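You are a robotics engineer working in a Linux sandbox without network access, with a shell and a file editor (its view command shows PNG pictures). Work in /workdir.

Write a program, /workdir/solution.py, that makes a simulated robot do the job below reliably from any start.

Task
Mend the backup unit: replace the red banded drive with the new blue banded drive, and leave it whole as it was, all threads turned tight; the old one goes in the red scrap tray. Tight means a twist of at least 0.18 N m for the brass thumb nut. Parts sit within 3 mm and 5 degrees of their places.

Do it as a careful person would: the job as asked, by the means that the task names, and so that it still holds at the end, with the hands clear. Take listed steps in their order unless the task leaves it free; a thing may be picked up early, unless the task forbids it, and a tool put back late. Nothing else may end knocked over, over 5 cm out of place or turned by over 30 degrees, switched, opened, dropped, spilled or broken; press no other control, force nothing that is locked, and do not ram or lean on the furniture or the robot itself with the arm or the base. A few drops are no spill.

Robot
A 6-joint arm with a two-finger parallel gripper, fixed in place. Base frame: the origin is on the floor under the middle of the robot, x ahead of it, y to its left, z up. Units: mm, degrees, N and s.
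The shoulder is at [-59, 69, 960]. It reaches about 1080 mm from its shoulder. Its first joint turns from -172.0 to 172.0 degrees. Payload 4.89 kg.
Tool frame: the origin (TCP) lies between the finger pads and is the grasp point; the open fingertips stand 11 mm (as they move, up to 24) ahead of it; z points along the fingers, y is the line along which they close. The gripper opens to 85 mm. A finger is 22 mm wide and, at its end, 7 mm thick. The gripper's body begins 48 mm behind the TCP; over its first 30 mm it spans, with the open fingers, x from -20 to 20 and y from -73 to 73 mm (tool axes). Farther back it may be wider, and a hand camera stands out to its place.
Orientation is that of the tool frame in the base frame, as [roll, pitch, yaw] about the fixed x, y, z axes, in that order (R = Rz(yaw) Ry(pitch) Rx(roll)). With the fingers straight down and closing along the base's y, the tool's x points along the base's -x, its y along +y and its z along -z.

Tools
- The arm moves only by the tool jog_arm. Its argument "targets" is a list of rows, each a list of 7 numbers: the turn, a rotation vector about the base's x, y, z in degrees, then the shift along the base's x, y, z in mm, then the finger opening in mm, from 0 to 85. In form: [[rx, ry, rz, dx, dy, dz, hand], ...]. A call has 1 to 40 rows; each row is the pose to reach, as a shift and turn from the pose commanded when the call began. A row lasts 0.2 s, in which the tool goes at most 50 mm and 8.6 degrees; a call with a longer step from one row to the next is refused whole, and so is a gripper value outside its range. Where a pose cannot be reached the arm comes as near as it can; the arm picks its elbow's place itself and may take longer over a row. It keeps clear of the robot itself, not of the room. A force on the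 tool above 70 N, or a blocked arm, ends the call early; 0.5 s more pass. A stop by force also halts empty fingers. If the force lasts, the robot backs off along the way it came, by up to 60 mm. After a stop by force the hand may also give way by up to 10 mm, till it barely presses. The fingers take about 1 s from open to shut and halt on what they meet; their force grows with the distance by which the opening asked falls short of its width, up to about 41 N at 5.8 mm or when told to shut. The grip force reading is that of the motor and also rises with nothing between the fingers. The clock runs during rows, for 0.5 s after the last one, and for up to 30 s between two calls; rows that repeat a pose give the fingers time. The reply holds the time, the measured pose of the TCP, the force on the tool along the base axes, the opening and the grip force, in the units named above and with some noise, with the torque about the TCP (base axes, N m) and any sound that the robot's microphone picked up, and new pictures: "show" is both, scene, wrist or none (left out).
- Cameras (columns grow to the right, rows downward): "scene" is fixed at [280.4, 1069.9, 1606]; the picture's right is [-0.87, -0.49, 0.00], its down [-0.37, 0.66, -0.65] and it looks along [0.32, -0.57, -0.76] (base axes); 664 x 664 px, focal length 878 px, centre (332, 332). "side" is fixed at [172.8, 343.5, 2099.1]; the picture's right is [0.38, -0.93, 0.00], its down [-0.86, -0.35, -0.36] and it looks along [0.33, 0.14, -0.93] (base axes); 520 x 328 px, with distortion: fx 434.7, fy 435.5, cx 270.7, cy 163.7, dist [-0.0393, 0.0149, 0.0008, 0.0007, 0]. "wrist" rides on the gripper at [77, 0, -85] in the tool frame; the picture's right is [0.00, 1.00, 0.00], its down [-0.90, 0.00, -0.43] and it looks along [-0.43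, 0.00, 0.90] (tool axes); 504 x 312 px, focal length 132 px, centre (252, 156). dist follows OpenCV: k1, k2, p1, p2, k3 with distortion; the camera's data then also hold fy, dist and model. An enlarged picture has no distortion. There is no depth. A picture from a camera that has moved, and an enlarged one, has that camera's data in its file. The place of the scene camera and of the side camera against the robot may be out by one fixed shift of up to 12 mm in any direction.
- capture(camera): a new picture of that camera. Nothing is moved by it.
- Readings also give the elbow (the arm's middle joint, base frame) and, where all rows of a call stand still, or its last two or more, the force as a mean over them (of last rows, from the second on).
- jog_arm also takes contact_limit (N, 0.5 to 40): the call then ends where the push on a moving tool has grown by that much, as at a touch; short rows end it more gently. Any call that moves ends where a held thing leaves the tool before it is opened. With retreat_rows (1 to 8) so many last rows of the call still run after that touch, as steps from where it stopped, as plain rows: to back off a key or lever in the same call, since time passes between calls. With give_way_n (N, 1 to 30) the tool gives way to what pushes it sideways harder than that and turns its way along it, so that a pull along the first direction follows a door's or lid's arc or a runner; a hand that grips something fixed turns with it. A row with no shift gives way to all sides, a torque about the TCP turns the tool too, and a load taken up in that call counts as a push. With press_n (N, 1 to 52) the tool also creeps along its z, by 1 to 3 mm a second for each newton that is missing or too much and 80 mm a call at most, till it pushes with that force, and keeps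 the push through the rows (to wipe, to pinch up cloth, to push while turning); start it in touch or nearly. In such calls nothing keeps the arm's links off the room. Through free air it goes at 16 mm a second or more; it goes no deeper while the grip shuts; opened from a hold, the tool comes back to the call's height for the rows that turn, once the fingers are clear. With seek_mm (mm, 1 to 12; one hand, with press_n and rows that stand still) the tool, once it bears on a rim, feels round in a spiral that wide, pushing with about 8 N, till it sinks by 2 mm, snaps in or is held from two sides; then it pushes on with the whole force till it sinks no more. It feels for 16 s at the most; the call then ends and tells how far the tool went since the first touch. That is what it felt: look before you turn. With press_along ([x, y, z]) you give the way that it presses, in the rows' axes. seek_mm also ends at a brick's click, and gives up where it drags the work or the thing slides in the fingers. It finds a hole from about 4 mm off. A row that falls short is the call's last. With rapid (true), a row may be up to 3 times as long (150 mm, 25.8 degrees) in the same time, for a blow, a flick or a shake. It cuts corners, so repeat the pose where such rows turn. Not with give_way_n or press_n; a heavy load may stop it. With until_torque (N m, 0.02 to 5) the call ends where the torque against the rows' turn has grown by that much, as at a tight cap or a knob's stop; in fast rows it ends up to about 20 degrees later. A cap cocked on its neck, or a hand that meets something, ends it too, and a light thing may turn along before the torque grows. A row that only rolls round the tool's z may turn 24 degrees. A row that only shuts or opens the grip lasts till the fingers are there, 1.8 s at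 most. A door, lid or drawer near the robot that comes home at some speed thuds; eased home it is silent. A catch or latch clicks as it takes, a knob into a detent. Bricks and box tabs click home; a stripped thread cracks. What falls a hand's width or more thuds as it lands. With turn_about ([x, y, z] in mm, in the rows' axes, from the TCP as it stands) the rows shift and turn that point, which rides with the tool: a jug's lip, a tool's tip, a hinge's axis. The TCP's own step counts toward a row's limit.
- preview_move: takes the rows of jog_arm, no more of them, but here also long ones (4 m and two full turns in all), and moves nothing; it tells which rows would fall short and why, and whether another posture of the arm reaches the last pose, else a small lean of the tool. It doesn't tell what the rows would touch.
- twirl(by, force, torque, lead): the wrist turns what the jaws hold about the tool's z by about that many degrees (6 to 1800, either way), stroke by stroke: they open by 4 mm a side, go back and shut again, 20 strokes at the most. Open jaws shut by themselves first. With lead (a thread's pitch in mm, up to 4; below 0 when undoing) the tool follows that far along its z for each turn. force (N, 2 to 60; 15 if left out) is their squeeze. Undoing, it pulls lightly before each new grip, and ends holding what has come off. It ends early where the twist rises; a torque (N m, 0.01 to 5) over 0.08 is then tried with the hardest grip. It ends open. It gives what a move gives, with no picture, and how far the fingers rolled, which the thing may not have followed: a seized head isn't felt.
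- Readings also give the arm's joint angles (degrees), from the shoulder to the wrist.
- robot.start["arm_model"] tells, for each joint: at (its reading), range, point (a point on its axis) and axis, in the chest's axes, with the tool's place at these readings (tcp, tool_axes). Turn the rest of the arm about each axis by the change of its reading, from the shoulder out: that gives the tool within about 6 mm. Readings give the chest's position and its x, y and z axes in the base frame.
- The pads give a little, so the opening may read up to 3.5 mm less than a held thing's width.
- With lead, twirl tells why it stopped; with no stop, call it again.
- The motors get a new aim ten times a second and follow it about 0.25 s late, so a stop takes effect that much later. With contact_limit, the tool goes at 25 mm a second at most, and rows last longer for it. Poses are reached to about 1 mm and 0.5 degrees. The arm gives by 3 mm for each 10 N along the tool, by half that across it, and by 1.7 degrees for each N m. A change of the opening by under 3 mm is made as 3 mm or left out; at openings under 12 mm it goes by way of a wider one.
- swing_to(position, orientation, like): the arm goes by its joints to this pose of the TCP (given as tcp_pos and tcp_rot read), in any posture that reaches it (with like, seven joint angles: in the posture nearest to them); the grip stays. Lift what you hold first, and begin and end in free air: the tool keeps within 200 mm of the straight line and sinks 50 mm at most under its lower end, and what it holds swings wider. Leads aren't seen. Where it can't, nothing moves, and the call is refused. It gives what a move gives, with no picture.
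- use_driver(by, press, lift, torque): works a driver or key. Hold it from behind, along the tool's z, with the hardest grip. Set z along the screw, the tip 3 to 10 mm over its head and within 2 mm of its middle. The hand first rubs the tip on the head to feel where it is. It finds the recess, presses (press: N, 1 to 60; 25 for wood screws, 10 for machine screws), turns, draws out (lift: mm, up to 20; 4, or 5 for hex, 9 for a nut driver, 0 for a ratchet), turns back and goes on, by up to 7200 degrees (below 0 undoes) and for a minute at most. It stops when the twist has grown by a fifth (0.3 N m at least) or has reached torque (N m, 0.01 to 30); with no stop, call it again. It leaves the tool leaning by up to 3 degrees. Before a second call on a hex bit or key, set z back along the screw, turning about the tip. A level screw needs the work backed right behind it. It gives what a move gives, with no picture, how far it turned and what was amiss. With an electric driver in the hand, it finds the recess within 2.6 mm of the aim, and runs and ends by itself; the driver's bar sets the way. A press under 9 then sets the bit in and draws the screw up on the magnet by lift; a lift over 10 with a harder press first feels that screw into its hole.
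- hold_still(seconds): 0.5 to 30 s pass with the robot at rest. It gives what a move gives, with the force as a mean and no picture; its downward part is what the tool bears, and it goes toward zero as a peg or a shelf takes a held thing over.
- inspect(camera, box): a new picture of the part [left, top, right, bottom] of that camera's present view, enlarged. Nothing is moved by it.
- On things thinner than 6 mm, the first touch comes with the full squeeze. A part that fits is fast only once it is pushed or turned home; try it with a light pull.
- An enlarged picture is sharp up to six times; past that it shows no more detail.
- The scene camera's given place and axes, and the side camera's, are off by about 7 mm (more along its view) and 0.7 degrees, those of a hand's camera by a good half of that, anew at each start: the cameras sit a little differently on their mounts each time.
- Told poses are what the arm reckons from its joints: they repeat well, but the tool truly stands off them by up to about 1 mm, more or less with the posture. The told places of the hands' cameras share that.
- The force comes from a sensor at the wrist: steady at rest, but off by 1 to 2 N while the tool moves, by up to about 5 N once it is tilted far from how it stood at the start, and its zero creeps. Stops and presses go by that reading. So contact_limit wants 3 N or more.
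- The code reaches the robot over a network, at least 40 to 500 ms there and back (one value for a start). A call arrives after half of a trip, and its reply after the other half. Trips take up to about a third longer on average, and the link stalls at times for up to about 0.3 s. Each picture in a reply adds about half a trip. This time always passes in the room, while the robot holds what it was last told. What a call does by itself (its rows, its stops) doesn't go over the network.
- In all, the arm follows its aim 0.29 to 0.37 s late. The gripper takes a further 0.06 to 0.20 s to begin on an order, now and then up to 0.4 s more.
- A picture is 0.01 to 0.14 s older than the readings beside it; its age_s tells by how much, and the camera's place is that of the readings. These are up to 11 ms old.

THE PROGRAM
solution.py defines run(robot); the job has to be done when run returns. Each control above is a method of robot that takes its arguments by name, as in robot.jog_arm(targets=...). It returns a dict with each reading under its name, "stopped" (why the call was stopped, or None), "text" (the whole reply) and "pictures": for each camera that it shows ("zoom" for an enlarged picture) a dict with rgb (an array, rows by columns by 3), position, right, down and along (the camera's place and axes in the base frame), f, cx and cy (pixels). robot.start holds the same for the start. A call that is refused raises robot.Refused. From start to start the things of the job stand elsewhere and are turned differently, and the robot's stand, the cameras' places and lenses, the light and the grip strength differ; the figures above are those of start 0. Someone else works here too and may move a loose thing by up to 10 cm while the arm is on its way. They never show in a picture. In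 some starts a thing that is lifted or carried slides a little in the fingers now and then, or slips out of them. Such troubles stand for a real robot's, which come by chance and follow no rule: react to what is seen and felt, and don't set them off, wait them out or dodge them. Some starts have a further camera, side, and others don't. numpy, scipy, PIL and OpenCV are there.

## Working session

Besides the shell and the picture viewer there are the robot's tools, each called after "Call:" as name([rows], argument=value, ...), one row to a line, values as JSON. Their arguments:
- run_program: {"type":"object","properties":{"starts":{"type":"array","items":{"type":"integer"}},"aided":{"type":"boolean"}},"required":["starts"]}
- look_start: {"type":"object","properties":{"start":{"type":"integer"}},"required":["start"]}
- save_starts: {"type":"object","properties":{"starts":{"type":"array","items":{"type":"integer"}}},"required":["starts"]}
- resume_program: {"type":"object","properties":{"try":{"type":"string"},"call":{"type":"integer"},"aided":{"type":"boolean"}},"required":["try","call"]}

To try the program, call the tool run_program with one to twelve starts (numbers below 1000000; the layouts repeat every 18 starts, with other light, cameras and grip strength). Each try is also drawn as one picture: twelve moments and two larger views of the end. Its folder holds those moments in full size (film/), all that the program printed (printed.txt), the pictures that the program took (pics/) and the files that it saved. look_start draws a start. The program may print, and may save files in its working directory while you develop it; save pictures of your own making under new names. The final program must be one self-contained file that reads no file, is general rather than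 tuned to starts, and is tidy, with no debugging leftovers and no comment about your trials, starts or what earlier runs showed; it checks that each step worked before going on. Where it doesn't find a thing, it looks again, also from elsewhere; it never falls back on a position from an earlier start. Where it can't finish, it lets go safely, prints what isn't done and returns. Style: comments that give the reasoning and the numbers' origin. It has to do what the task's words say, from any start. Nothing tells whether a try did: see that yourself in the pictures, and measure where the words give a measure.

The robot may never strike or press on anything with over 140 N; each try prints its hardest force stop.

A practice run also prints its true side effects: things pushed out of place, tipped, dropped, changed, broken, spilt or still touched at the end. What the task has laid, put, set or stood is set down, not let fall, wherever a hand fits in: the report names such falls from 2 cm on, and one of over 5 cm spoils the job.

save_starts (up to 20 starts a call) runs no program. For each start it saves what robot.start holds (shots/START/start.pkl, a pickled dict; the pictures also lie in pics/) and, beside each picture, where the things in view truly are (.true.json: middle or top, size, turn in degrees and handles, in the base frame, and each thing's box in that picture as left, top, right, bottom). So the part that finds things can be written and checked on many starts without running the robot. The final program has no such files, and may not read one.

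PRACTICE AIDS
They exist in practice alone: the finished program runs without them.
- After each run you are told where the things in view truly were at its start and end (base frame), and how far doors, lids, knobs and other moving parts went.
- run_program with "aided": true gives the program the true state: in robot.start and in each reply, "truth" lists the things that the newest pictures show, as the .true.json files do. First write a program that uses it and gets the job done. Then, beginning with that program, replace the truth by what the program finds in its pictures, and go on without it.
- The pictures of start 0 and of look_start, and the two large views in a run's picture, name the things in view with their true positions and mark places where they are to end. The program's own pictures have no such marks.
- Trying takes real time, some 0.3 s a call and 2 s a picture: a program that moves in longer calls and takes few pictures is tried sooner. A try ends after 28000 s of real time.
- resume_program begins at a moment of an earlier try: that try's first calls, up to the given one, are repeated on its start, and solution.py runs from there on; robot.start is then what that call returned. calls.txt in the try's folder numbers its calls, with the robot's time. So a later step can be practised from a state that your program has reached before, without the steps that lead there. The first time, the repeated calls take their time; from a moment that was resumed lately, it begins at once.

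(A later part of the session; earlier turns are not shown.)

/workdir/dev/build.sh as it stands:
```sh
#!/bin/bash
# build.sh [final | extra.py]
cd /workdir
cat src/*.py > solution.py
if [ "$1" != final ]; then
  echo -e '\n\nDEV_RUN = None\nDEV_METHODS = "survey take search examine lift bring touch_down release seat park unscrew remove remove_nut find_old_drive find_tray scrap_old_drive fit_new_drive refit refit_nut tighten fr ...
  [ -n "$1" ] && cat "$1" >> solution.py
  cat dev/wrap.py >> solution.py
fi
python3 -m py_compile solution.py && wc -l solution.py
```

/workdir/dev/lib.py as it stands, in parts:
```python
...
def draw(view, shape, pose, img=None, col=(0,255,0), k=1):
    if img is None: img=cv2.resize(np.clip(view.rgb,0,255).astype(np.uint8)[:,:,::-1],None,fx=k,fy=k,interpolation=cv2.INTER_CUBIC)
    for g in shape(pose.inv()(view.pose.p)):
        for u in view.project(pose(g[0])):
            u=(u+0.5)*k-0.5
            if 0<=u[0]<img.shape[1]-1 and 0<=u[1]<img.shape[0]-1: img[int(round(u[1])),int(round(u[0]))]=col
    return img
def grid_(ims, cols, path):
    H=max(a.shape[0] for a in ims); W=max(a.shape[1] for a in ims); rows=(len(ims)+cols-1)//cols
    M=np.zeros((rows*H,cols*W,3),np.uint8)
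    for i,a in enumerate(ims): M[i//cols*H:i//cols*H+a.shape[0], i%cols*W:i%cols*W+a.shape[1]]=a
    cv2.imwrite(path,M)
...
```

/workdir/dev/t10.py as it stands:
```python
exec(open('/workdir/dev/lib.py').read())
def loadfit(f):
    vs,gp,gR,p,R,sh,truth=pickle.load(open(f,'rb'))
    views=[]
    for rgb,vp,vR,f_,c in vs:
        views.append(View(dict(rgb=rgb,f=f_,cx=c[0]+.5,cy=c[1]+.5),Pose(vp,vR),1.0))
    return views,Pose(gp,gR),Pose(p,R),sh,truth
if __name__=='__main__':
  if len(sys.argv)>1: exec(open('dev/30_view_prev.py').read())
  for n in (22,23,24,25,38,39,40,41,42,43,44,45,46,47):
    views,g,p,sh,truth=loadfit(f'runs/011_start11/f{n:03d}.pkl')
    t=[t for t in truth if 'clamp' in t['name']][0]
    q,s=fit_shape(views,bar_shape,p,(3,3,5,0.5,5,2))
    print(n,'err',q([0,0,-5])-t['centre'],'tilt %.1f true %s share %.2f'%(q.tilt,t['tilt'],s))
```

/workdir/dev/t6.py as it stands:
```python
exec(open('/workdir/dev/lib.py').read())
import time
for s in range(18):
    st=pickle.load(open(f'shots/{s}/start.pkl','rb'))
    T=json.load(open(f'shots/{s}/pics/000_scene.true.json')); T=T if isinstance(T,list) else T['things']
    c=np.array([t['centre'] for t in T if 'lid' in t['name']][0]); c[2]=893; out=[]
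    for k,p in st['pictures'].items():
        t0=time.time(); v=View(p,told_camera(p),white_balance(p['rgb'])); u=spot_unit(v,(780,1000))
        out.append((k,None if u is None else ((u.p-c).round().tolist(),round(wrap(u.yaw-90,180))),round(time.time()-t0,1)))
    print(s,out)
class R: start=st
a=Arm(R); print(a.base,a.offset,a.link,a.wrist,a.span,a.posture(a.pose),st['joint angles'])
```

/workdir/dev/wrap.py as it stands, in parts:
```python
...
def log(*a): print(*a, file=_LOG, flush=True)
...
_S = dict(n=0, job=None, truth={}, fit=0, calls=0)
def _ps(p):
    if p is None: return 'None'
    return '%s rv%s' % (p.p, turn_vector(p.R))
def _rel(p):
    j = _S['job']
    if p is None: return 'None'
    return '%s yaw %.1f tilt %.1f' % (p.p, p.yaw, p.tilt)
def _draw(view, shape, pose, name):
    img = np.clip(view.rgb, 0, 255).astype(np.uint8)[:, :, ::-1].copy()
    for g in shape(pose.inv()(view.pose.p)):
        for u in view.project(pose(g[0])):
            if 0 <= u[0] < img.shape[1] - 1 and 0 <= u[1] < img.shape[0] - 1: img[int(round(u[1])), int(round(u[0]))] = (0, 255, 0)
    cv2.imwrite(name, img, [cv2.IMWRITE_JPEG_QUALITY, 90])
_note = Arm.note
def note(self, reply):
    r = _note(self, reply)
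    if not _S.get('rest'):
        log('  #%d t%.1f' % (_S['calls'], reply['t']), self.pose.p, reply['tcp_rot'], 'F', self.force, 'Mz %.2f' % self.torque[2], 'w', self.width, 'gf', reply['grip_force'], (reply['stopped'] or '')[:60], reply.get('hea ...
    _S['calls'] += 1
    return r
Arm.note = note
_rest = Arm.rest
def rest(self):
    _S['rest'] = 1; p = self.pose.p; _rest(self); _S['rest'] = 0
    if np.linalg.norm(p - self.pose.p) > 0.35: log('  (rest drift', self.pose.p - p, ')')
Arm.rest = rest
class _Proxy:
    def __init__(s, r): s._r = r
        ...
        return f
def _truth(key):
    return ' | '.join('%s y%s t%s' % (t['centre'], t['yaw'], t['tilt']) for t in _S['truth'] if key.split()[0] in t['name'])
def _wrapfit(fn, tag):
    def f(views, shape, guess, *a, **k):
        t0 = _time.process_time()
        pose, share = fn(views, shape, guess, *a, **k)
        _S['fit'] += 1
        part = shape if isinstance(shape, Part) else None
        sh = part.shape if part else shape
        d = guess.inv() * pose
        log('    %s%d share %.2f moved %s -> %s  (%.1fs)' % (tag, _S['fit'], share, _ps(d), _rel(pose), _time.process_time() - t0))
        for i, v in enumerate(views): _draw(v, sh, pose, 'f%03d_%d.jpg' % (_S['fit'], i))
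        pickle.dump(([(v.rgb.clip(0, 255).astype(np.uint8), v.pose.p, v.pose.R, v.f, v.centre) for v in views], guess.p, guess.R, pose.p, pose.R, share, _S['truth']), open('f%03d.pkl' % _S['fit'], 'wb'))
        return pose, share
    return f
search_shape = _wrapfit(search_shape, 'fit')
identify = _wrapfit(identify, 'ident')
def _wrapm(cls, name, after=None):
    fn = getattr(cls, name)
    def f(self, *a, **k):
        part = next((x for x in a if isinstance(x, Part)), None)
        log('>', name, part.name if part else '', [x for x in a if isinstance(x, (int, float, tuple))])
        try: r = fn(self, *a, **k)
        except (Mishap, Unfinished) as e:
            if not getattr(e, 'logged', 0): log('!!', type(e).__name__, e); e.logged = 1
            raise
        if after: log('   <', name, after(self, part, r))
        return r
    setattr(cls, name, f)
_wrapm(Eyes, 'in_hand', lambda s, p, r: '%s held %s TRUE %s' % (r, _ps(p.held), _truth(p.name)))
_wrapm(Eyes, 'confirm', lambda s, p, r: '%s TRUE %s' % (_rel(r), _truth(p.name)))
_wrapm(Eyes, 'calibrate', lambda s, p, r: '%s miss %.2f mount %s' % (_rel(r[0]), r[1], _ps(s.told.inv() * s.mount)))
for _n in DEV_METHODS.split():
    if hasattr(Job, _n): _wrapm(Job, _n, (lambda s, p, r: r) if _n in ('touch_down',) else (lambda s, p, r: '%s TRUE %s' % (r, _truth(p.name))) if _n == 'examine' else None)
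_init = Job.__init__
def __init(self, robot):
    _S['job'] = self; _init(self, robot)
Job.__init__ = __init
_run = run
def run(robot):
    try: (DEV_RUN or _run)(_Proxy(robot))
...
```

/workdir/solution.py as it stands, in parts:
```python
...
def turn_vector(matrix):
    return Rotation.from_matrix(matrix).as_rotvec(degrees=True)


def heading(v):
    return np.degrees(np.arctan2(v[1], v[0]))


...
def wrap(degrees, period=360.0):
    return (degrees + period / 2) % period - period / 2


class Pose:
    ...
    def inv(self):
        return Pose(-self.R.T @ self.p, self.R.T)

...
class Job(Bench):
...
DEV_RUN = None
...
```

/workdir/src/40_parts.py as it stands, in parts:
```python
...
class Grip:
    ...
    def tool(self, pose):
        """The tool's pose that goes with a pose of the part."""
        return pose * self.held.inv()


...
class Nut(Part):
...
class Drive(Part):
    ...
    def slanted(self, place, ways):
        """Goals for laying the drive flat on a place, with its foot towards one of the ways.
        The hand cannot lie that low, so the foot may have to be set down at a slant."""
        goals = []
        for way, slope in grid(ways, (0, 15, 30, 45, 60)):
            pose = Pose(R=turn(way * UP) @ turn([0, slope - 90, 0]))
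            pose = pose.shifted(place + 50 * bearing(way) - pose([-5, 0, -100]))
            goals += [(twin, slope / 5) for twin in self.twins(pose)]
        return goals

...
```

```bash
            arm.follow(way, contact_limit=20)
        on_face = abs(wrap(target.tilt, 90)) < 1
        self.release(target.shifted((arm.load_pose.p - target.p) * (1, 1, 0)) if on_face else None)

    def free_spot(self, part):
        """A spot on the bare mat with up to 60 mm of room all round, so that the hand fits
        even if a part is shifted, and otherwise near the unit; None if there is none."""
        plan, bare = self.mat
        rows, columns = np.indices(bare.shape)
        points = plan.frame(np.dstack([columns - plan.n, rows - plan.n, 0 * rows]) * plan.step)
        half = np.ceil(vec(*part.footprint) / plan.step).astype(int)
        room = cv2.distanceTransform(np.pad(bare, 1), cv2.DIST_L2, 5)[1:-1, 1:-1] * plan.step
        room = cv2.erode(room, np.ones(2 * half[::-1] + 1, np.uint8))
        # The upright hand reaches about 70 mm past the arm's span; 30 of them are kept in store.
        usable = (room > 12) & (np.linalg.norm((points - self.arm.base)[..., :2], axis=2) < self.arm.span + 40)
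        if not usable.any():
            return None
        score = np.minimum(room, 60) - np.linalg.norm(points - plan.frame.p, axis=2) / 8
        row, column = np.unravel_index(np.argmax(np.where(usable, score, -np.inf)), bare.shape)
        cv2.rectangle(bare, (column, row) - half, (column, row) + half, 0, -1)
        return points[row, column]

    def rests(self, part):
        """The goals for setting a part down on its spot on the mat."""
        if part not in self.spots:
            self.spots[part] = self.free_spot(part)
        return [] if self.spots[part] is None else part.rests(self.spots[part], self.unit)

    def park(self):
        part = self.arm.load
        try:
            self.set_down(self.rests(part))
        except Mishap:
            if self.arm.load:   # the spot is at fault: the next attempt takes another
                del self.spots[part]
            raise

    def seat(self, goals, mouth):
        """Puts the load over the studs or into its slot, which it meets with its origin at
        the height `mouth` in the unit's frame. Returns the goal that it has reached."""
        arm, part, mouth = self.arm, self.arm.load, self.z(mouth)
        target = self.bring(goals, mouth + 8)
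        for _ in range(3):
            self.eyes.in_hand()
            arm.settle(arm.hold.tool(target).shifted((mouth + 2.5 - target.p[2]) * UP))
            for _ in range(3):
                if self.touch_down(target) < 2.5:
                    return target
                if not self.work_in():
                    break
            arm.feel(arm.pose.shifted((mouth + 8 - arm.load_pose.p[2]) * UP), 12)
        raise Mishap(f"the {part.name} does not go into its place")

    def work_in(self):
        """The load stands on a stud's tip or on the slot's rim. Pressed on with about 7 N, it
        is slid round in widening circles and rocked a little, until it drops; True then."""
        arm = self.arm
        start = sent = arm.pose
        for k in range(30):
            tool = start.shifted((0.6 + 0.06 * k) * bearing(55 * k) - 2.2 * UP)
            tool = tool.turned(0.8 * np.sin(2.3 * k) * UP, arm.load_pose.p)
            arm.follow([tool], origin=sent)
            sent, dropped = tool, arm.pose.p[2] < start.p[2] - 1.4
            if dropped:
                break
        arm.follow([arm.pose], origin=sent)   # takes the strain off
        return dropped


EOF
cat > src/75_wrench.py <<'EOF'
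class Wrench:
    """The fingers round a nut, turning it by strokes about its stud. Where the arm cannot
    reach with the fingers straight down, the hand leans towards the robot and the strokes
    are shorter. `side` is the camera's heading, and `height` that of the nut's top as the
    fingers take it, over its place when tight."""

    def __init__(self, arm, nut, top):
        self.arm, self.nut, self.top = arm, nut, top
        inward = heading(arm.base - top)
        for self.lean in (0, -20, -25, -30):
            sides = [side for side in inward + np.arange(-180, 181, 4) if arm.reaches(self.tool(side, 12))]
            run = max(np.split(sides, np.flatnonzero(np.diff(sides) > 5) + 1), key=len)
            if len(run) > 25 and arm.reaches(self.tool(run.mean(), 45)):
                break
        else:
            raise Unfinished("a thumb nut is out of reach")
        self.low, self.middle, self.high = run[0] + 2, run.mean(), run[-1] - 2
        self.side, self.height = self.middle, 1.0
        self.lead = PITCH * (self.high - self.low) / 360   # of a whole stroke
        self.hover = self.tool(self.middle, 32)

    def tool(self, side, height):
        return self.nut.grasp(level(self.top + height * UP, side + 180), 1, self.lean)

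    def enter(self, height):
        """From the hover down round the nut."""
        self.side, self.height = self.middle, height
        if not self.arm.feel(self.tool(self.side, height), 8):
            raise Mishap("the fingers met something beside the thumb nut")
        self.arm.settle(self.tool(self.side, height))

    def leave(self):
        self.stroke(self.middle, self.height, shut=False)
        self.arm.go(self.hover)

    def stroke(self, side, height, shut, pace=23, **options):
        """Shuts or opens the fingers, then turns the hand; False if a stop ended it. The rows
        are reckoned from the planned poses, so that errors do not add up over the strokes."""
        arm = self.arm
        arm.opening = 0 if shut else NUT_OPENING
        # A row may roll the upright tool by 24 degrees, but turn a leaning one only by 8.6.
        count = int(abs(side - self.side) / (8.4 if self.lean else pace)) + 2
        path = [self.tool(*step) for step in np.linspace((self.side, self.height), (side, height), count)]
        whole = arm.follow(path, origin=path[0], **options)
        self.side = side if whole else self.middle + wrap(heading(arm.pose.R[:, 0]) - self.middle)
        self.height = height
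        if shut and abs(arm.width - self.nut.widths[1]) > 3:
            raise Mishap("the fingers did not close on the thumb nut")
        return whole

    def undo(self):
        """Turns the nut until it is free, and returns the grip on it."""
        arm = self.arm
        for count in range(1, int(12 / self.lead)):
            self.stroke(self.low, min(self.height, THREAD + 1), shut=False)
            grip = Grip(self.tool(self.low, self.height).inv() * Pose(self.top + THREAD * UP), self.nut.widths[1])
            self.stroke(self.high, self.height + self.lead, shut=True)
            if self.height > THREAD - 1 and count % round(1 / self.lead) == 0:
                # A nut that still holds stays put under this pull of about 9 N; the unit lifts at 17 N.
                before = arm.pose.p[2]
                self.stroke(self.high, self.height + 2.7, shut=True)
                if arm.pose.p[2] > before + 1.5:
                    self.stroke(self.middle if self.lean else self.high, self.height, shut=True)
                    return grip
                self.stroke(self.high, self.height - 2.7, shut=True)
        raise Unfinished("a thumb nut does not come off")

    def run_down(self):
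        """Turns the nut down until it bears. Slow rows keep the overshoot of the stop small.
        In a leaning stroke the torque reading drifts by up to 0.12 N m."""
        height = self.height
        for _ in range(int(11 / self.lead)):
            self.stroke(self.high, height, shut=False)
            # The hand sinks 1 mm more than the thread, which presses the nut on with 3 N.
            if not self.stroke(self.low, height - self.lead - 1, shut=True, pace=11,
                               until_torque=0.18 if self.lean else 0.1):
                return
            height = max(height - self.lead, 2)

    def twist(self):
        """The torque reading about the stud's axis."""
        arm = self.arm
        arm.rest()
        return arm.torque[2] + np.cross(arm.pose.p - self.top, arm.force)[2] / 1000

    def tighten(self):
        """Turns the nut on by steps of 4 degrees, each of which adds about 0.05 N m. The torque
        that counts is by how much the reading falls when the fingers open."""
        self.stroke(self.middle + 45, self.height, shut=False)
        rest = self.twist()
        for _ in range(24):
            self.stroke(self.side - 4, self.height, shut=True)
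            twist = self.twist()
            if twist - rest >= TIGHT:
                self.stroke(self.side, self.height, shut=False)
                rest = self.twist()
                if twist - rest >= TIGHT - 0.04:
                    return
        raise Mishap("the thumb nut does not get tight")


EOF
cat > src/80_job.py <<'EOF'
# ---------------------------------------------------------------- the job

class Job(Bench):

    def survey(self):
        """Finds the unit, calibrates the hand camera on it, and looks over the bench."""
        arm, eyes = self.arm, self.eyes
        heights = arm.base[2] + vec(-200, 50)  # a bench that this arm can work on
        for rough in self.rough_units(heights):
            # A drawing of the unit would seem to shift between two views.
            self.set_unit(rough)
            found = []
            for x in (-80, 0):
                tool = Pose(np.append(self.unit([x, 120, 0])[:2], heights[1] + 70), hand(self.unit.yaw + 90))
                arm.travel(arm.within_reach(tool), tool.p[2])
                found.append(spot_unit(eyes.look(rough.p, 130), heights))
            if all(found) and np.linalg.norm((found[0].p - found[1].p)[:2]) < 18:
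                break
        else:
            self.unit = None
            raise Mishap("the backup unit is not to be found")
        view, tool = eyes.wide(), arm.pose
        self.set_unit(found[1])
        self.calibrate()
        view.pose = tool * eyes.mount
        self.mat, self.tray = bare_mat(view, self.unit), self.spot_tray(view)
        self.lid.pose, self.bar.pose = (self.unit.shifted(z * UP) for z in (LID_TOP, BAR_TOP))
        for nut, stud in zip(self.nuts, (STUD, -STUD)):
            nut.pose, nut.threaded = self.unit * Pose([stud, 0, 0]), True
        # The spare stands upright, so its band is as high over the board as the drive is long.
        plan = Plan(view, self.unit.shifted((BOARD + 95) * UP), 450, 2.0)
        bands = [blob[0] for blob in plan.blobs(self.new.mask(plan.rgb), 300) if 55 < blob[1] < 90]
        if bands:
            self.stand = self.new.last = level(bands[0].p + 5 * UP, self.unit.yaw)

    def rough_units(self, heights):
        """Where the unit may be: from the first pictures, then from a sweep of the hand camera."""
        arm = self.arm
        views = [View(picture, told_camera(picture), white_balance(picture["rgb"]))
                 for picture in self.robot.start["pictures"].values()]
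        yield from sorted(filter(None, (spot_unit(view, heights) for view in views)), key=lambda unit: -unit.p[2])
        start = heading(vec(*self.robot.start["tcp_pos"]) - arm.base)
        for way in start + vec(0, -35, 35, -70, 70):
            tool = Pose(arm.base + 520 * bearing(way) + 200 * UP, hand(way + 180))
            arm.travel(tool, tool.p[2])
            yield from filter(None, [spot_unit(self.eyes.wide(), heights)])

    def set_unit(self, frame):
        self.unit = level(frame.p, frame.yaw + 180 * (frame.R[:, 1] @ (self.arm.base - frame.p) < 0))

    def calibrate(self):
        """Looks at both nuts from all four sides, which shows how the camera sits across the
        tool, and twice leaning, which shows how it sits along it."""
        arm, along, seen = self.arm, self.unit.yaw, []
        for side, lean in ((90, 0), (90, -20), (180, 0), (270, 0), (0, 0), (0, 30)):
            tool = Pose(self.unit.p + 58 * UP, hand(along + side, lean))
            if not arm.reaches(tool):
                continue
            arm.go(tool)
            for stud in (STUD, -STUD):
                guess = self.unit * Pose([stud, 0, 0])
                view = self.eyes.look(guess.p, 30)
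                bore, share = spot_nut(view, guess, 15)
                if share >= 0.7:
                    seen.append((arm.pose, stud, view, view.project(bore), 0.5 if lean else 1))
            if len(seen) >= 2:
                self.unit, miss = self.eyes.calibrate(seen, self.unit)
        if len(seen) < 8 or miss > 1.5:
            raise Mishap("the views of the nuts do not agree")

    def spot_tray(self, view):
        """The scrap tray's rim, or None."""
        plan = Plan(view, self.unit.shifted((BOARD + 26) * UP), 450, 2.0)
        for frame, length, width, _ in plan.blobs(redness(plan.rgb) > 0.3, 8000):
            if 125 < length < 180 and 100 < width < 150:
                guesses = [frame.turned(yaw * UP) for yaw in (0, -4, 4, -8, 8)]
                return search_shape([view], tray_shape, guesses, around(16, 4), (5, 5, 0, 0, 0, 4), 3)[0]
        return None

    # Taking the unit apart.

    def wrench(self, nut, stud):
        """Brings the open hand over a stud, ready to turn the nut on it."""
        wrench = Wrench(self.arm, nut, self.unit([stud, 0, 0]))
        self.arm.opening = NUT_OPENING
        self.travel(wrench.hover)
        return wrench

    def nut_height(self, nut, stud):
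        """How high the nut's top is seen to stand on a stud."""
        shifts = grid((-1, 0, 1), (-1, 0, 1), np.arange(-5, 7.1, 1.0))
        pose = self.eyes.confirm(nut, self.unit * Pose([stud, 0, 3]), (0.4, 0.4, 4, 0, 0, 0), shifts)
        if not pose or pose.p[2] > self.z(THREAD + 3.5):
            nut.pose, nut.last, nut.threaded = None, self.unit * Pose([stud, 0, 0]), False
            raise Mishap("the thumb nut is not on its stud")
        nut.pose, nut.threaded = pose, True
        return np.clip(pose.p[2] - self.z(0), 0, THREAD)

    def remove_nut(self, nut, stud):
        if nut.threaded or np.linalg.norm(self.locate(nut).p - self.unit([stud, 0, 3])) < 8:
            wrench = self.wrench(nut, stud)
            wrench.enter(self.nut_height(nut, stud) + 1)
            grip = wrench.undo()
            nut.pose, nut.threaded = None, False
            self.lift(nut, grip)
        else:
            self.take(nut, [])
        self.park()

    def remove(self, part):
        self.take(part, [])
        self.park()

    def find_old_drive(self):
        """Sees which slot holds the red band."""
        slots = [self.unit * Pose([x, 0, DRIVE_TOP]) for x in SLOTS]
        self.look_down(self.unit.p, 50, side=0)
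        view = self.eyes.look([slot.p for slot in slots], 45)
        band = grid((-2, 0, 2), range(-28, 29, 4), (0,))
        reds = [np.median(redness(view.colours(view.project(slot(band))))) for slot in slots]
        if max(reds) < 0.2:
            raise Mishap("no red banded drive is seen in the unit")
        self.slot, self.old.pose = SLOTS[np.argmax(reds)], slots[np.argmax(reds)]

    def drive_in_tray(self):
        """Finds the tray anew; True if a drive's grey body, 85 by 70 mm, lies on its red floor."""
        places = self.unit(grid((-220, 220), (0, 150), (0,)))
        for place in ([self.tray.p] if self.tray else []) + list(places):
            self.look_down(place, 110)
            view = self.eyes.look(np.append(place[:2], self.z(BOARD)), 130)
            tray = self.spot_tray(view)
            if tray:
                self.tray = tray
                plan = Plan(view, tray.shifted(-12 * UP), 72, 1.0)
                grey = redness(plan.rgb) < 0.2
                grey[:15], grey[-15:] = False, False   # the tray is 2 x 15 mm less wide than long
                return any(75 < length < 110 and 62 < width < 80 for _, length, width, _ in plan.blobs(grey, 4000))
        raise Mishap("the scrap tray is not to be found")

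    def scrap_old_drive(self):
        if self.drive_in_tray():
            return
        goals = self.old.slanted(self.tray([0, 0, -22]), self.tray.yaw + vec(0, 180))
        self.fetch(self.old, goals)
        self.set_down(goals)
        if not self.drive_in_tray():
            raise Mishap("the old drive does not lie in the tray")

    # Putting it together.

    def fit_new_drive(self):
        """A leaning hand would meet the other drives, so it may let go short of the connector."""
        drive, place = self.new, self.unit * Pose([self.slot, 0, DRIVE_TOP])
        goals = [goal for short in range(0, 41, 5) for goal in drive.goals(place.shifted(short * UP), short / 2)]
        self.fetch(drive, goals)
        self.arm.heard, drive.free_at = "", self.old.free_at
        target = self.seat(goals, BASE_TOP + 100)
        self.release(Pose(place.p, target.R))
        if not self.press_home(target.p[2] - place.p[2]):
            drive.pose = drive.twins(drive.pose)[1]   # the next attempt turns it round
            raise Mishap("the new drive did not snap home")

    def press_home(self, short):
        """Pushes on the new drive with the shut fingertips until it is heard to snap. Each
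        1.5 mm add about 5 N, and 30 N is the most that such a connector needs."""
        arm = self.arm
        for lean in (0, -15, -30):
            R = hand(self.unit.yaw + 90, lean)
            tool = Pose(self.new.pose.p + finger_drop(R) * UP - (fingertips(0) - 8) * R[:, 2], R)
            above = tool.shifted((short + 15) * UP)
            if arm.reaches(above):
                break
        arm.opening = 0
        self.travel(above)
        rest = arm.force[2]
        arm.feel(tool.shifted(-3 * UP), 5, step=2.5)
        sent = arm.pose
        for _ in range(20):
            if "snap" in arm.heard or arm.force[2] - rest > 32:
                break
            arm.follow([sent.shifted(-1.5 * UP)] * 3, origin=sent)
            sent = sent.shifted(-1.5 * UP)
        arm.follow(line(sent, above, 20), origin=sent)
        return "snap" in arm.heard

    def refit(self, part, top, thickness):
        """Puts the bar or the lid back over the studs, and checks that it lies right down."""
        goals = part.goals(self.unit.shifted(top * UP))
        self.fetch(part, goals)
        target = self.seat(goals, STUD_TIP + thickness)
        self.release(None)
        pose = self.eyes.confirm(part, target, (1, 1, 4, 2, 2, 1), grid((0,), (0,), range(-2, 20, 2)))
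        if not pose or abs(pose.p[2] - target.p[2]) > 3.5 or (target.inv() * pose).tilt > 3.5:
            raise Mishap(f"the {part.name} does not lie in its place")
        part.pose = target

    def refit_nut(self, nut, stud):
        """Sets a nut on its stud and runs it down until it bears."""
        if nut.threaded:   # it stuck on the way down
            self.remove_nut(nut, stud)
        goals = nut.goals(self.unit * Pose([stud, 0, THREAD]))
        self.fetch(nut, goals)
        self.release(self.seat(goals, STUD_TIP + 20))
        wrench = self.wrench(nut, stud)
        height = self.nut_height(nut, stud)
        for _ in range(3):
            wrench.enter(height + 1)
            wrench.run_down()
            wrench.leave()
            height = self.nut_height(nut, stud)
            if height < 2.5:
                return
        raise Mishap("the thumb nut does not go down")

    def tighten(self, nut, stud):
        wrench = self.wrench(nut, stud)
        wrench.enter(1.0)
        wrench.tighten()
        wrench.leave()

    # Order and recovery.

    def steps(self):
        first, second = zip(self.nuts, (STUD, -STUD))
        return [("find the unit", self.survey),
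                ("take off the first nut", self.remove_nut, *first),
                ("take off the second nut", self.remove_nut, *second),
                ("take off the lid", self.remove, self.lid),
                ("take off the clamp bar", self.remove, self.bar),
                ("find the old drive", self.find_old_drive),
                ("lay the old drive in the tray", self.scrap_old_drive),
                ("put in the new drive", self.fit_new_drive),
                ("put back the clamp bar", self.refit, self.bar, BAR_TOP, 10),
                ("put back the lid", self.refit, self.lid, LID_TOP, 3),
                ("put back the first nut", self.refit_nut, *first),
                ("put back the second nut", self.refit_nut, *second),
                ("tighten the second nut", self.tighten, *second),
                ("tighten the first nut", self.tighten, *first)]

    def clear_hand(self, height=45):
        """Sets down what is still held, and takes the open hand up."""
        arm = self.arm
        if arm.load:
            self.park()
        if arm.width > 3:
            arm.grip(min(arm.width + 14, 85))
        if self.unit:
            arm.rise_to(self.z(height))

    def attempt(self, step, *arguments):
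        trouble = None
        for _ in range(10):
            try:
                if trouble:
                    self.clear_hand()
                return step(*arguments)
            except (Mishap, self.robot.Refused) as mishap:
                print(f"Trying again: {mishap}.")
                trouble = mishap
        raise Unfinished(trouble)


def run(robot):
    job = Job(robot)
    steps = job.steps()
    for done, (_, *step) in enumerate(steps):
        try:
            job.attempt(*step)
        except Unfinished as reason:
            print(f"Stopped: {reason}. Not done: {'; '.join(step[0] for step in steps[done:])}.")
            break
    else:
        print("The drive is replaced, the unit is closed and both nuts are tight.")
    try:
        job.attempt(job.clear_hand, 120)
    except Unfinished as reason:
        print(f"The hand is not clear: {reason}.")
EOF
python3 - <<'EOF'
def sub(p, a, b, n=1):
    s=open(p).read(); assert s.count(a)>=1, (p,a); open(p,'w').write(s.replace(a,b))
P='/workdir/src/40_parts.py'
sub(P,'''    rests          (turn, cost) of the ways to set it down, in the unit's axes
''','''    size           how far it may reach from that patch
    footprint      half the room that it takes on the mat
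    postures       (turn, cost) of the ways to set it down, in the unit's axes
''')
sub(P,"    rests = [((0, 0, 0), 0)]\n","    postures = [((0, 0, 0), 0)]\n")
sub(P,"    rests = [((0, 0, 0), 0), ((-90","    postures = [((0, 0, 0), 0), ((-90")
sub(P,"    rests = [((0, 0, 0), 0), ((45","    postures = [((0, 0, 0), 0), ((45")
sub(P,'''    def resting(self, place, R):
        """The pose with these axes in which the part stands on a place."""
        points = self.corners(Pose(R=R))
        low, high = points.min(0), points.max(0)
        return Pose(place - np.append((low + high)[:2] / 2, low[2]), R)
''','''    def rests(self, place, unit):
        """The goals for setting the part down on a place."""
        goals = []
        for rotvec, cost in self.postures:
            pose = Pose(R=unit.R @ turn(rotvec))
            low, high = self.corners(pose).min(0), self.corners(pose).max(0)
            goals += self.goals(pose.shifted(place - np.append((low + high)[:2] / 2, low[2])), cost)
        return goals
''')
sub(P,'''    def grips(self):
        """(grip, cost) of the ways to take the part as it now lies."""
        return [(Grip(self.grasp(pose, axis, lean).inv() * self.pose, width), 12 * (rank > 0))
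                for pose in self.twins(self.pose)
                for rank, (axis, width) in enumerate(self.widths.items()) if abs(pose.R[2, axis]) < 0.7
''','''    def grips(self, pose):
        """(grip, cost) of the ways to take the part when it lies so."""
        return [(Grip(self.grasp(twin, axis, lean).inv() * pose, width), 12 * (rank > 0))
                for twin in self.twins(pose)
                for rank, (axis, width) in enumerate(self.widths.items()) if abs(twin.R[2, axis]) < 0.7
''')
sub(P,"    mark, mark_length, mark_axis = vec(0, 0, -7), 29, None\n","    mark, mark_length, mark_axis, size, footprint = vec(0, 0, -7), 29, None, 35, (13, 13)\n")
sub(P,"    mark, mark_length, mark_axis = vec(0, 0, 12), 48, 0\n","    mark, mark_length, mark_axis, size, footprint = vec(0, 0, 12), 48, 0, 100, (80, 48)\n")
sub(P,"    mark, mark_length, mark_axis = vec(0, 0, -5), 144, 0\n","    mark, mark_length, mark_axis, size, footprint = vec(0, 0, -5), 144, 0, 85, (72, 9)\n")
sub(P,"    mark, mark_length, mark_axis = vec(0, 0, -6), 70, 1\n","    mark, mark_length, mark_axis, size, footprint = vec(0, 0, -6), 70, 1, 100, (50, 50)\n")
sub(P,'''    def let_down(self, grip, pose):
        """From a slant''','''    def rests(self, place, unit):
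        return self.slanted(place, unit.yaw + vec(0, 90, 180, 270))

    def let_down(self, grip, pose):
        """From a slant''')
sub(P,'''    name = "thumb nut"
''','''    name, threaded = "thumb nut", False
''')
A='/workdir/src/50_arm.py'
sub(A,'''        self.width, self.heard = reply["grip_width"], str(reply.get("heard"))
''','''        self.width = reply["grip_width"]
        self.heard += str(reply.get("heard") or "")
''')
sub(A,"        self.robot, self.load, self.hold, self.opening = robot, None, None, 85.0\n","        self.robot, self.load, self.hold, self.opening, self.heard = robot, None, None, 85.0, \"\"\n")
S='/workdir/src/10_sizes.py'
sub(S,"x along the unit and z up.","y towards the robot and z up.")
sub(S,"SLOTS =","BACK = -200.0        # behind this y stands the leaflet\nSLOTS =")
sub(S,"TIGHT =","NUT_OPENING = 38.0   # clears the nut by 6 mm a side, and the lid's handle\nTIGHT =")
B='/workdir/src/70_bench.py'
sub(B,'''    def search(self, part):
''','''    def locate(self, part):
        part.pose = part.pose or self.search(part)
        return part.pose

    def search(self, part):
''')
sub(B,"        pose = part.pose or self.search(part)\n        part.pose, part.last = None, pose\n","        pose = self.locate(part)\n        part.pose, part.last = None, pose   # if anything goes wrong it has to be sought anew\n")
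EOF
cat > dev/t12.py <<'EOF'
exec(open('/workdir/dev/lib.py').read())
import time
def mkjob(s):
    st=pickle.load(open(f'shots/{s}/start.pkl','rb'))
    T=json.load(open(f'shots/{s}/pics/000_scene.true.json')); T=T if isinstance(T,list) else T['things']
    c=np.array([t['centre'] for t in T if 'lid' in t['name']][0]); c[2]=893
    class R: start=st
    j=Job(R); j.set_unit(level(c,90)); j.tray=level(j.unit([-205,0,BOARD+26]),90); j.stand=level(j.unit([170,0,BOARD+100]),90)
    for p,xy in zip((j.nuts[0],j.nuts[1],j.lid,j.bar,j.old,j.new),((130,130),(-130,130),(0,169),(0,265),(-220,200),(-220,200))): j.spots[p]=j.unit([*xy,MAT])
    return j
def plan(j,part,pose,goals):
    t0=time.time(); things=j.obstacles(part)
    grips=[(g,c+j.cost(part,g,g.tool(pose),things)) for g,c in part.grips(pose)]
    d=j.choose(part,grips,goals); p=d or j.choose(part,grips,j.rests(part))
    if not p: return None,'NONE'
    g,goal=p; a,b=g.tool(pose),g.tool(goal)
    ln=lambda t:'%d@%d'%(round((180-t.tilt)*np.sign(t.R[2,0]+1e-6)),round(heading(t.R[:,0])))
    return p,'%s w%d %s>%s z%d t%d%s'%('D' if d else 'R',g.width,ln(a),ln(b),round(goal.p[2]-893),round(goal.tilt),' %.0fs'%(time.time()-t0) if time.time()-t0>2 else '')
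if __name__=='__main__':
  for s in (0,1,3,4,9,11,12,14,15,16):
    j=mkjob(s); u=j.unit; out=[]
    j.lid.pose=u.shifted(LID_TOP*UP)
    for stud in (62,-62):
        w=Wrench(j.arm,j.nuts[0],u([stud,0,0])); out.append('wr %d %d'%(w.lean,w.high-w.low))
        out.append(plan(j,j.nuts[0],j.rests(j.nuts[0])[0][0],j.nuts[0].goals(u*Pose([stud,0,THREAD])))[1])
    out.append('lid '+plan(j,j.lid,j.lid.pose,[])[1]); j.lid.pose=j.rests(j.lid)[0][0]
    out.append('bar '+plan(j,j.bar,u.shifted(BAR_TOP*UP),[])[1])
    print(s,u.p[:2],' | '.join(out)); out=[]
    for j.slot in SLOTS:
        place=u*Pose([j.slot,0,DRIVE_TOP])
        out.append('red '+plan(j,j.old,place,j.old.slanted(j.tray([0,0,-22]),j.tray.yaw+vec(0,180)))[1])
        goals=[goal for short in range(0,41,5) for goal in j.new.goals(place.shifted(short*UP),short/2)]
        out.append('blue '+plan(j,j.new,j.stand,goals)[1])
    print('    ',' | '.join(out))
  print(j.arm.link,j.arm.offset,j.arm.wrist)
EOF
python3 dev/t12.py; grep -h -i "red banded" shots/*/pics/*.true.json | head -0; grep -h "scrap_old_drive" -A12 runs/011*/log.txt | grep "< confirm" | head
```

```text
0 [615. 604.] wr 0 328 | D w26 0@180>0@150 z6 t0 | wr 0 328 | D w26 0@180>0@150 z6 t0 | lid R w14 0@90>0@90 z-105 t0 | bar R w18 0@90>0@90 z-143 t0
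     red D w70 -15@90>30@90 z-65 t45 | blue D w70 15@90>15@90 z-28 t0 | red D w70 -15@90>30@90 z-65 t45 | blue D w70 15@90>15@90 z-33 t0 | red D w70 -15@-90>30@90 z-65 t45 | blue D w70 15@90>15@90 z-33 t0
1 [515. 654.] wr 0 328 | D w26 0@150>0@150 z6 t0 | wr 0 328 | D w26 0@150>0@150 z6 t0 | lid R w14 0@90>0@90 z-105 t0 | bar R w18 0@90>0@90 z-143 t0
     red D w70 -15@90>30@90 z-65 t45 | blue D w70 10@90>10@90 z-28 t0 | red D w70 -15@90>30@90 z-65 t45 | blue D w70 10@90>10@90 z-33 t0 | red D w70 0@90>30@90 z-50 t30 | blue D w70 10@90>10@90 z-33 t0
3 [515. 604.] wr 0 328 | D w26 0@150>0@150 z6 t0 | wr 0 328 | D w26 0@150>0@150 z6 t0 | lid R w14 0@90>0@90 z-105 t0 | bar R w18 0@90>0@90 z-143 t0
     red D w70 -15@90>30@90 z-65 t45 | blue D w70 0@90>0@90 z-33 t0 | red D w70 -15@90>30@90 z-65 t45 | blue D w70 0@90>0@90 z-33 t0 | red D w70 0@90>30@90 z-50 t30 | blue D w70 0@90>0@90 z-33 t0
4 [565. 704.] wr -20 144 | D w26 5@150>5@60 z6 t0 | wr 0 328 | D w26 0@150>0@150 z6 t0 | lid R w14 0@90>0@90 z-105 t0 | bar R w18 0@90>0@90 z-143 t0
     red D w70 -5@90>25@90 z-50 t30 | blue D w70 30@90>30@90 z-28 t0 | red D w70 -5@90>25@90 z-50 t30 | blue D w70 30@90>30@90 z-28 t0 | red D w70 0@90>30@90 z-50 t30 | blue D w70 30@90>30@90 z-18 t0
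9 [565. 654.] wr 0 328 | D w26 0@150>0@150 z6 t0 | wr 0 328 | D w26 0@150>0@150 z6 t0 | lid R w14 0@90>0@90 z-105 t0 | bar R w18 0@90>0@90 z-143 t0
     red D w70 -15@90>30@90 z-65 t45 | blue D w70 20@90>20@90 z-23 t0 | red D w70 -15@90>30@90 z-65 t45 | blue D w70 20@90>20@90 z-33 t0 | red D w70 0@90>30@90 z-50 t30 | blue D w70 20@90>20@90 z-33 t0
11 [565. 554.] wr 0 328 | D w26 0@-120>0@-150 z6 t0 | wr 0 328 | D w26 0@-120>0@-150 z6 t0 | lid R w14 0@-90>0@-90 z-105 t0 | bar R w18 0@-90>0@-90 z-143 t0
     red D w70 0@-90>30@90 z-50 t30 | blue D w70 0@-90>0@-90 z-33 t0 | red D w70 -15@-90>30@90 z-65 t45 | blue D w70 0@-90>0@-90 z-33 t0 | red D w70 -15@-90>30@90 z-65 t45 | blue D w70 0@-90>0@-90 z-33 t0
12 [515. 704.] wr -20 176 | D w26 0@-150>0@-150 z6 t0 | wr 0 328 | D w26 0@-150>0@180 z6 t0 | lid R w14 0@-90>0@-90 z-105 t0 | bar R w18 0@-90>0@-90 z-143 t0
     red D w70 -15@90>30@90 z-65 t45 | blue D w70 25@90>25@90 z-33 t0 | red D w70 -15@-90>30@90 z-65 t45 | blue D w70 25@90>25@90 z-23 t0 | red D w70 -15@-90>30@90 z-65 t45 | blue D w70 25@90>25@90 z-23 t0
14 [565. 604.] wr 0 328 | D w26 0@-150>0@-150 z6 t0 | wr 0 328 | D w26 0@-150>0@-150 z6 t0 | lid R w14 0@-90>0@-90 z-105 t0 | bar R w18 0@-90>0@-90 z-143 t0
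     red D w70 -15@90>30@90 z-65 t45 | blue D w70 10@90>10@90 z-28 t0 | red D w70 -15@-90>30@90 z-65 t45 | blue D w70 10@90>10@90 z-33 t0 | red D w70 -15@-90>30@90 z-65 t45 | blue D w70 10@90>10@90 z-33 t0
15 [615. 654.] wr -20 156 | D w26 5@150>5@90 z6 t0 | wr 0 328 | D w26 0@150>0@150 z6 t0 | lid R w14 0@90>0@90 z-105 t0 | bar R w18 0@90>0@90 z-143 t0
     red D w70 -15@90>30@90 z-65 t45 | blue D w70 25@90>25@90 z-33 t0 | red D w70 -5@90>25@90 z-50 t30 | blue D w70 25@90>25@90 z-23 t0 | red D w70 0@90>30@90 z-50 t30 | blue D w70 25@90>25@90 z-23 t0
16 [615. 654.] wr -20 156 | D w26 5@180>5@90 z6 t0 | wr 0 328 | D w26 0@180>0@150 z6 t0 | lid R w14 0@90>0@90 z-105 t0 | bar R w18 0@90>0@90 z-143 t0
     red D w70 -15@90>30@90 z-65 t45 | blue D w70 25@90>25@90 z-33 t0 | red D w70 -5@90>25@90 z-50 t30 | blue D w70 25@90>25@90 z-23 t0 | red D w70 -15@-90>30@90 z-65 t45 | blue D w70 25@90>25@90 z-23 t0
100.03945000000004 133.95033 242.01508999999996
   < confirm [565.1 554.  859.4] yaw 89.9 tilt 0.0 TRUE [565.0, 554.0, 810.0] y-90.0 t0 | [565.0, 349.0, 763.0] y-90.0 t0
```

```bash
cd /workdir && python3 - <<'EOF'
def sub(p, a, b):
    s=open(p).read(); assert s.count(a)>=1, (p,a); open(p,'w').write(s.replace(a,b))
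sub('src/40_parts.py',"[(twin, slope / 5) for","[(twin, (slope / 15) ** 2) for")
s=open('dev/wrap.py').read()
i=s.index('def _truth(key):')
s=s[:i]+'''def _truth(key):
    return ' | '.join('%s y%s t%s' % (t['centre'], t['yaw'], t['tilt']) for t in _S['truth'] if key.split()[0] in t['name'] and 'goal' not in t['name'])
def _wrapfit(fn, tag):
    def f(views, shape, guess, *a, **k):
        t0 = _time.process_time(); _S['depth'] = _S.get('depth', 0) + 1
        pose, share = fn(views, shape, guess, *a, **k)
        _S['depth'] -= 1
        if _S['depth']: return pose, share
        _S['fit'] += 1
        part = shape if isinstance(shape, Part) else None
        sh = part.shape if part else shape
        g = guess[0] if isinstance(guess, list) else guess
        log('    %s%d share %.2f moved %s rv%s -> %s  (%.1fs)' % (tag, _S['fit'], share, pose.p - g.p, turn_vector(pose.R @ g.R.T), _rel(pose), _time.process_time() - t0))
        for i, v in enumerate(views): _draw(v, sh, pose, 'f%03d_%d.jpg' % (_S['fit'], i))
        pickle.dump(([(v.rgb.clip(0, 255).astype(np.uint8), v.pose.p, v.pose.R, v.f, v.centre) for v in views], g.p, g.R, pose.p, pose.R, share, _S['truth']), open('f%03d.pkl' % _S['fit'], 'wb'))
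        return pose, share
    return f
search_shape = _wrapfit(search_shape, 'fit')
identify = _wrapfit(identify, 'ident')
def _wrapm(cls, name, after=None):
    fn = getattr(cls, name)
    def f(self, *a, **k):
        part = next((x for x in a if isinstance(x, Part)), None) or _S['job'].arm.load
        if name not in ('in_hand', 'confirm', 'choose'): log('>', name, part.name if part else '', [round(float(x), 1) for x in a if isinstance(x, (int, float))])
        try: r = fn(self, *a, **k)
        except (Mishap, Unfinished) as e:
            if not getattr(e, 'logged', 0): log('!!', type(e).__name__, e); e.logged = 1
            raise
        if after: log('   <', name, after(self, part, r))
        return r
    setattr(cls, name, f)
def _ln(t): return '%d@%d' % (round((180 - t.tilt) * np.sign(t.R[2, 0] + 1e-6)), round(heading(t.R[:, 0])))
_wrapm(Eyes, 'in_hand', lambda s, p, r: 'held %s at %s TRUE %s' % (_ps(s.arm.hold.held), _rel(s.arm.load_pose), _truth(p.name)))
_wrapm(Eyes, 'confirm', lambda s, p, r: '%s TRUE %s' % (_rel(r), _truth(p.name)))
_wrapm(Eyes, 'calibrate', lambda s, p, r: '%s miss %.2f mount %s' % (_rel(r[0]), r[1], _ps(s.told.inv() * s.mount)))
_wrapm(Job, 'choose', lambda s, p, r: r and 'w%d goal %s tool %s' % (r[0].width, _rel(r[1]), _ln(r[0].tool(r[1]))))
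_wrapm(Job, 'examine', lambda s, p, r: '%s TRUE %s' % (_rel(r), _truth(p.name)))
for _n in 'touch_down work_in nut_height drive_in_tray press_home'.split(): _wrapm(Job, _n, lambda s, p, r: np.round(r, 2))
for _n in 'survey take search lift bring release seat park remove remove_nut find_old_drive scrap_old_drive fit_new_drive refit refit_nut tighten clear_hand'.split(): _wrapm(Job, _n)
for _n in 'undo run_down'.split(): _wrapm(Wrench, _n)
_wrapm(Wrench, 'twist', lambda s, p, r: '%.3f' % r)
_init = Job.__init__
def __init(self, robot):
    _S['job'] = self; _init(self, robot)
Job.__init__ = __init
_run = run
def run(robot):
    try: (DEV_RUN or _run)(_Proxy(robot))
    except Exception:
        log(traceback.format_exc()); print(traceback.format_exc()[-600:])
    log('END')
'''
s=s.replace('''def note(self, reply):
    r = _note(self, reply)
    if not _S.get('rest'):
        log('  #%d t%.1f' % (_S['calls'], reply['t']), self.pose.p, reply['tcp_rot'], 'F', self.force, 'Mz %.2f' % self.torque[2], 'w', self.width, 'gf', reply['grip_force'], (reply['stopped'] or '')[:60], reply.get('heard') or '')
    _S['calls'] += 1
    return r
''','''def note(self, reply):
    try: return _note(self, reply)
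    finally:
        if not _S.get('rest') or reply.get('heard'):
            log('  #%d t%.1f' % (_S['calls'], reply['t']), self.pose.p, reply['tcp_rot'], 'F', self.force, 'Mz %.2f' % self.torque[2], 'w', self.width, (reply['stopped'] or '')[:40], reply.get('heard') or '')
        _S['calls'] += 1
''').replace('''    _S['rest'] = 1; p = self.pose.p; _rest(self); _S['rest'] = 0
    if np.linalg.norm(p - self.pose.p) > 0.35: log('  (rest drift', self.pose.p - p, ')')
''','''    _S['rest'] = 1
    try: _rest(self)
    finally: _S['rest'] = 0
''')
open('dev/wrap.py','w').write(s)
open('dev/build.sh','w').write('''#!/bin/bash
# build.sh [final | extra.py]
cd /workdir
cat src/*.py > solution.py
if [ "$1" != final ]; then
  echo -e '\\n\\nDEV_RUN = None' >> solution.py
  [ -n "$1" ] && cat "$1" >> solution.py
  cat dev/wrap.py >> solution.py
fi
python3 -m py_compile solution.py && wc -l solution.py
''')
EOF
dev/build.sh; python3 -m pyflakes solution.py 2>&1 | head; python3 dev/t6.py 2>&1 | head -18 | cut -c1-170
cat > dev/t13.py <<'EOF'
exec(open('/workdir/dev/t10.py').read().split("if __name__")[0])
import time
ims=[]
for run_,n,part in (('011_start7',28,Nut()),('011_start7',30,Nut()),('011_start11',31,Drive('b',blueness,1))):
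    views,g,p,sh,truth=loadfit(f'runs/{run_}/f{n:03d}.pkl')
    if len(views)<2: print('single',n); continue
    t0=time.time(); q,s=identify(views,part,g); print(n,q(part.middle),q.tilt,q.R[:,2],s,time.time()-t0,[(t['centre'],t['tilt']) for t in truth if 'nut' in t['name'] or 'blue' in t['name']])
    ims+=[draw(v,part.shape,q) for v in views]
grid_(ims,2,'dev/a.png')
EOF
python3 dev/t13.py
```

```text
1729 solution.py
python3.13: No module named pyflakes
0 [('scene', ([6.0, -2.0, 8.0], 0), 0.2), ('wrist', None, 0.1), ('side', ([9.0, -7.0, -0.0], -1), 0.1)]
1 [('scene', ([1.0, -4.0, 9.0], 0), 0.2), ('wrist', None, 0.0), ('side', ([-5.0, -13.0, -4.0], 0), 0.1)]
2 [('scene', ([5.0, 1.0, -33.0], -1), 0.2), ('wrist', ([-1.0, 2.0, -2.0], -1), 0.0), ('side', ([-8.0, -11.0, 16.0], 0), 0.1)]
3 [('scene', ([-17.0, -15.0, 4.0], -1), 0.2), ('wrist', None, 0.0), ('side', ([178.0, -495.0, 93.0], 77), 0.1)]
4 [('scene', ([0.0, 4.0, 8.0], 0), 0.2), ('wrist', ([3.0, -5.0, 3.0], -2), 0.0), ('side', ([7.0, 2.0, 4.0], 0), 0.1)]
5 [('scene', ([-1.0, 2.0, -1.0], -1), 0.2), ('wrist', None, 0.1), ('side', ([8.0, 3.0, -8.0], 0), 0.1)]
6 [('scene', ([-1.0, -11.0, 13.0], 0), 0.2), ('wrist', ([7.0, 6.0, -7.0], -1), 0.1), ('side', ([-2.0, -2.0, -8.0], -1), 0.1)]
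7 [('scene', ([-10.0, 10.0, -5.0], 0), 0.2), ('wrist', None, 0.0), ('side', ([-3.0, -2.0, -6.0], 0), 0.1)]
8 [('scene', ([-4.0, 1.0, 1.0], 0), 0.2), ('wrist', None, 0.0), ('side', ([-1.0, -8.0, -7.0], 1), 0.1)]
9 [('scene', ([-6.0, 2.0, -5.0], 0), 0.2), ('wrist', None, 0.1), ('side', ([-2.0, 8.0, -0.0], 0), 0.1)]
10 [('scene', ([-2.0, 1.0, -11.0], -1), 0.2), ('wrist', None, 0.0), ('side', ([-0.0, -3.0, 5.0], 0), 0.1)]
11 [('scene', ([4.0, -5.0, 1.0], 0), 0.2), ('wrist', ([9.0, 7.0, -4.0], 0), 0.1), ('side', ([-2.0, 2.0, 5.0], 0), 0.1)]
12 [('scene', ([-8.0, -2.0, 18.0], 0), 0.2), ('wrist', ([-8.0, 8.0, 4.0], 0), 0.1), ('side', ([0.0, -3.0, -8.0], 0), 0.1)]
13 [('scene', ([13.0, 11.0, -15.0], -1), 0.2), ('wrist', ([8.0, -2.0, -8.0], 0), 0.1), ('side', ([-2.0, 2.0, -4.0], 0), 0.1)]
14 [('scene', ([-12.0, 11.0, 2.0], 0), 0.2), ('wrist', ([2.0, 8.0, 4.0], 0), 0.1), ('side', ([-6.0, -13.0, -0.0], 0), 0.1)]
15 [('scene', ([3.0, -1.0, -13.0], 0), 0.2), ('wrist', None, 0.1), ('side', ([-4.0, -10.0, 21.0], 0), 0.1)]
16 [('scene', ([-3.0, 5.0, 8.0], 1), 0.2), ('wrist', ([18.0, 2.0, -12.0], 1), 0.0), ('side', ([1.0, -3.0, -1.0], 0), 0.1)]
17 [('scene', ([-10.0, 10.0, -2.0], 0), 0.2), ('wrist', ([-44.0, -617.0, 42.0], -41), 0.1), ('side', ([5.0, -0.0, 7.0], 0), 0.1)]
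28 [347.79 501.05 752.2 ] 18.65372318629084 [0.   0.32 0.95] 0.5885416666666666 0.5231928825378418 [([515.0, 824.0, 800.0], 0), ([351.0, 654.0, 750.0], 0), ([347.0, 504.0, 753.0], 90), ([298.0, 98.0, 746.0], 90)]
30 [347.68 502.75 750.67] 0.0 [-0. -0.  1.] 0.484375 0.49442434310913086 [([515.0, 824.0, 800.0], 0), ([351.0, 654.0, 750.0], 0), ([347.0, 504.0, 753.0], 90), ([298.0, 98.0, 746.0], 90)]
31 [565.73 723.96 826.93] 0.0 [-0. -0.  1.] 0.7905982905982906 3.5131635665893555 [([565.0, 724.0, 800.0], 0), ([397.0, 555.0, 750.0], 0), ([400.0, 646.0, 750.0], 0)]
```

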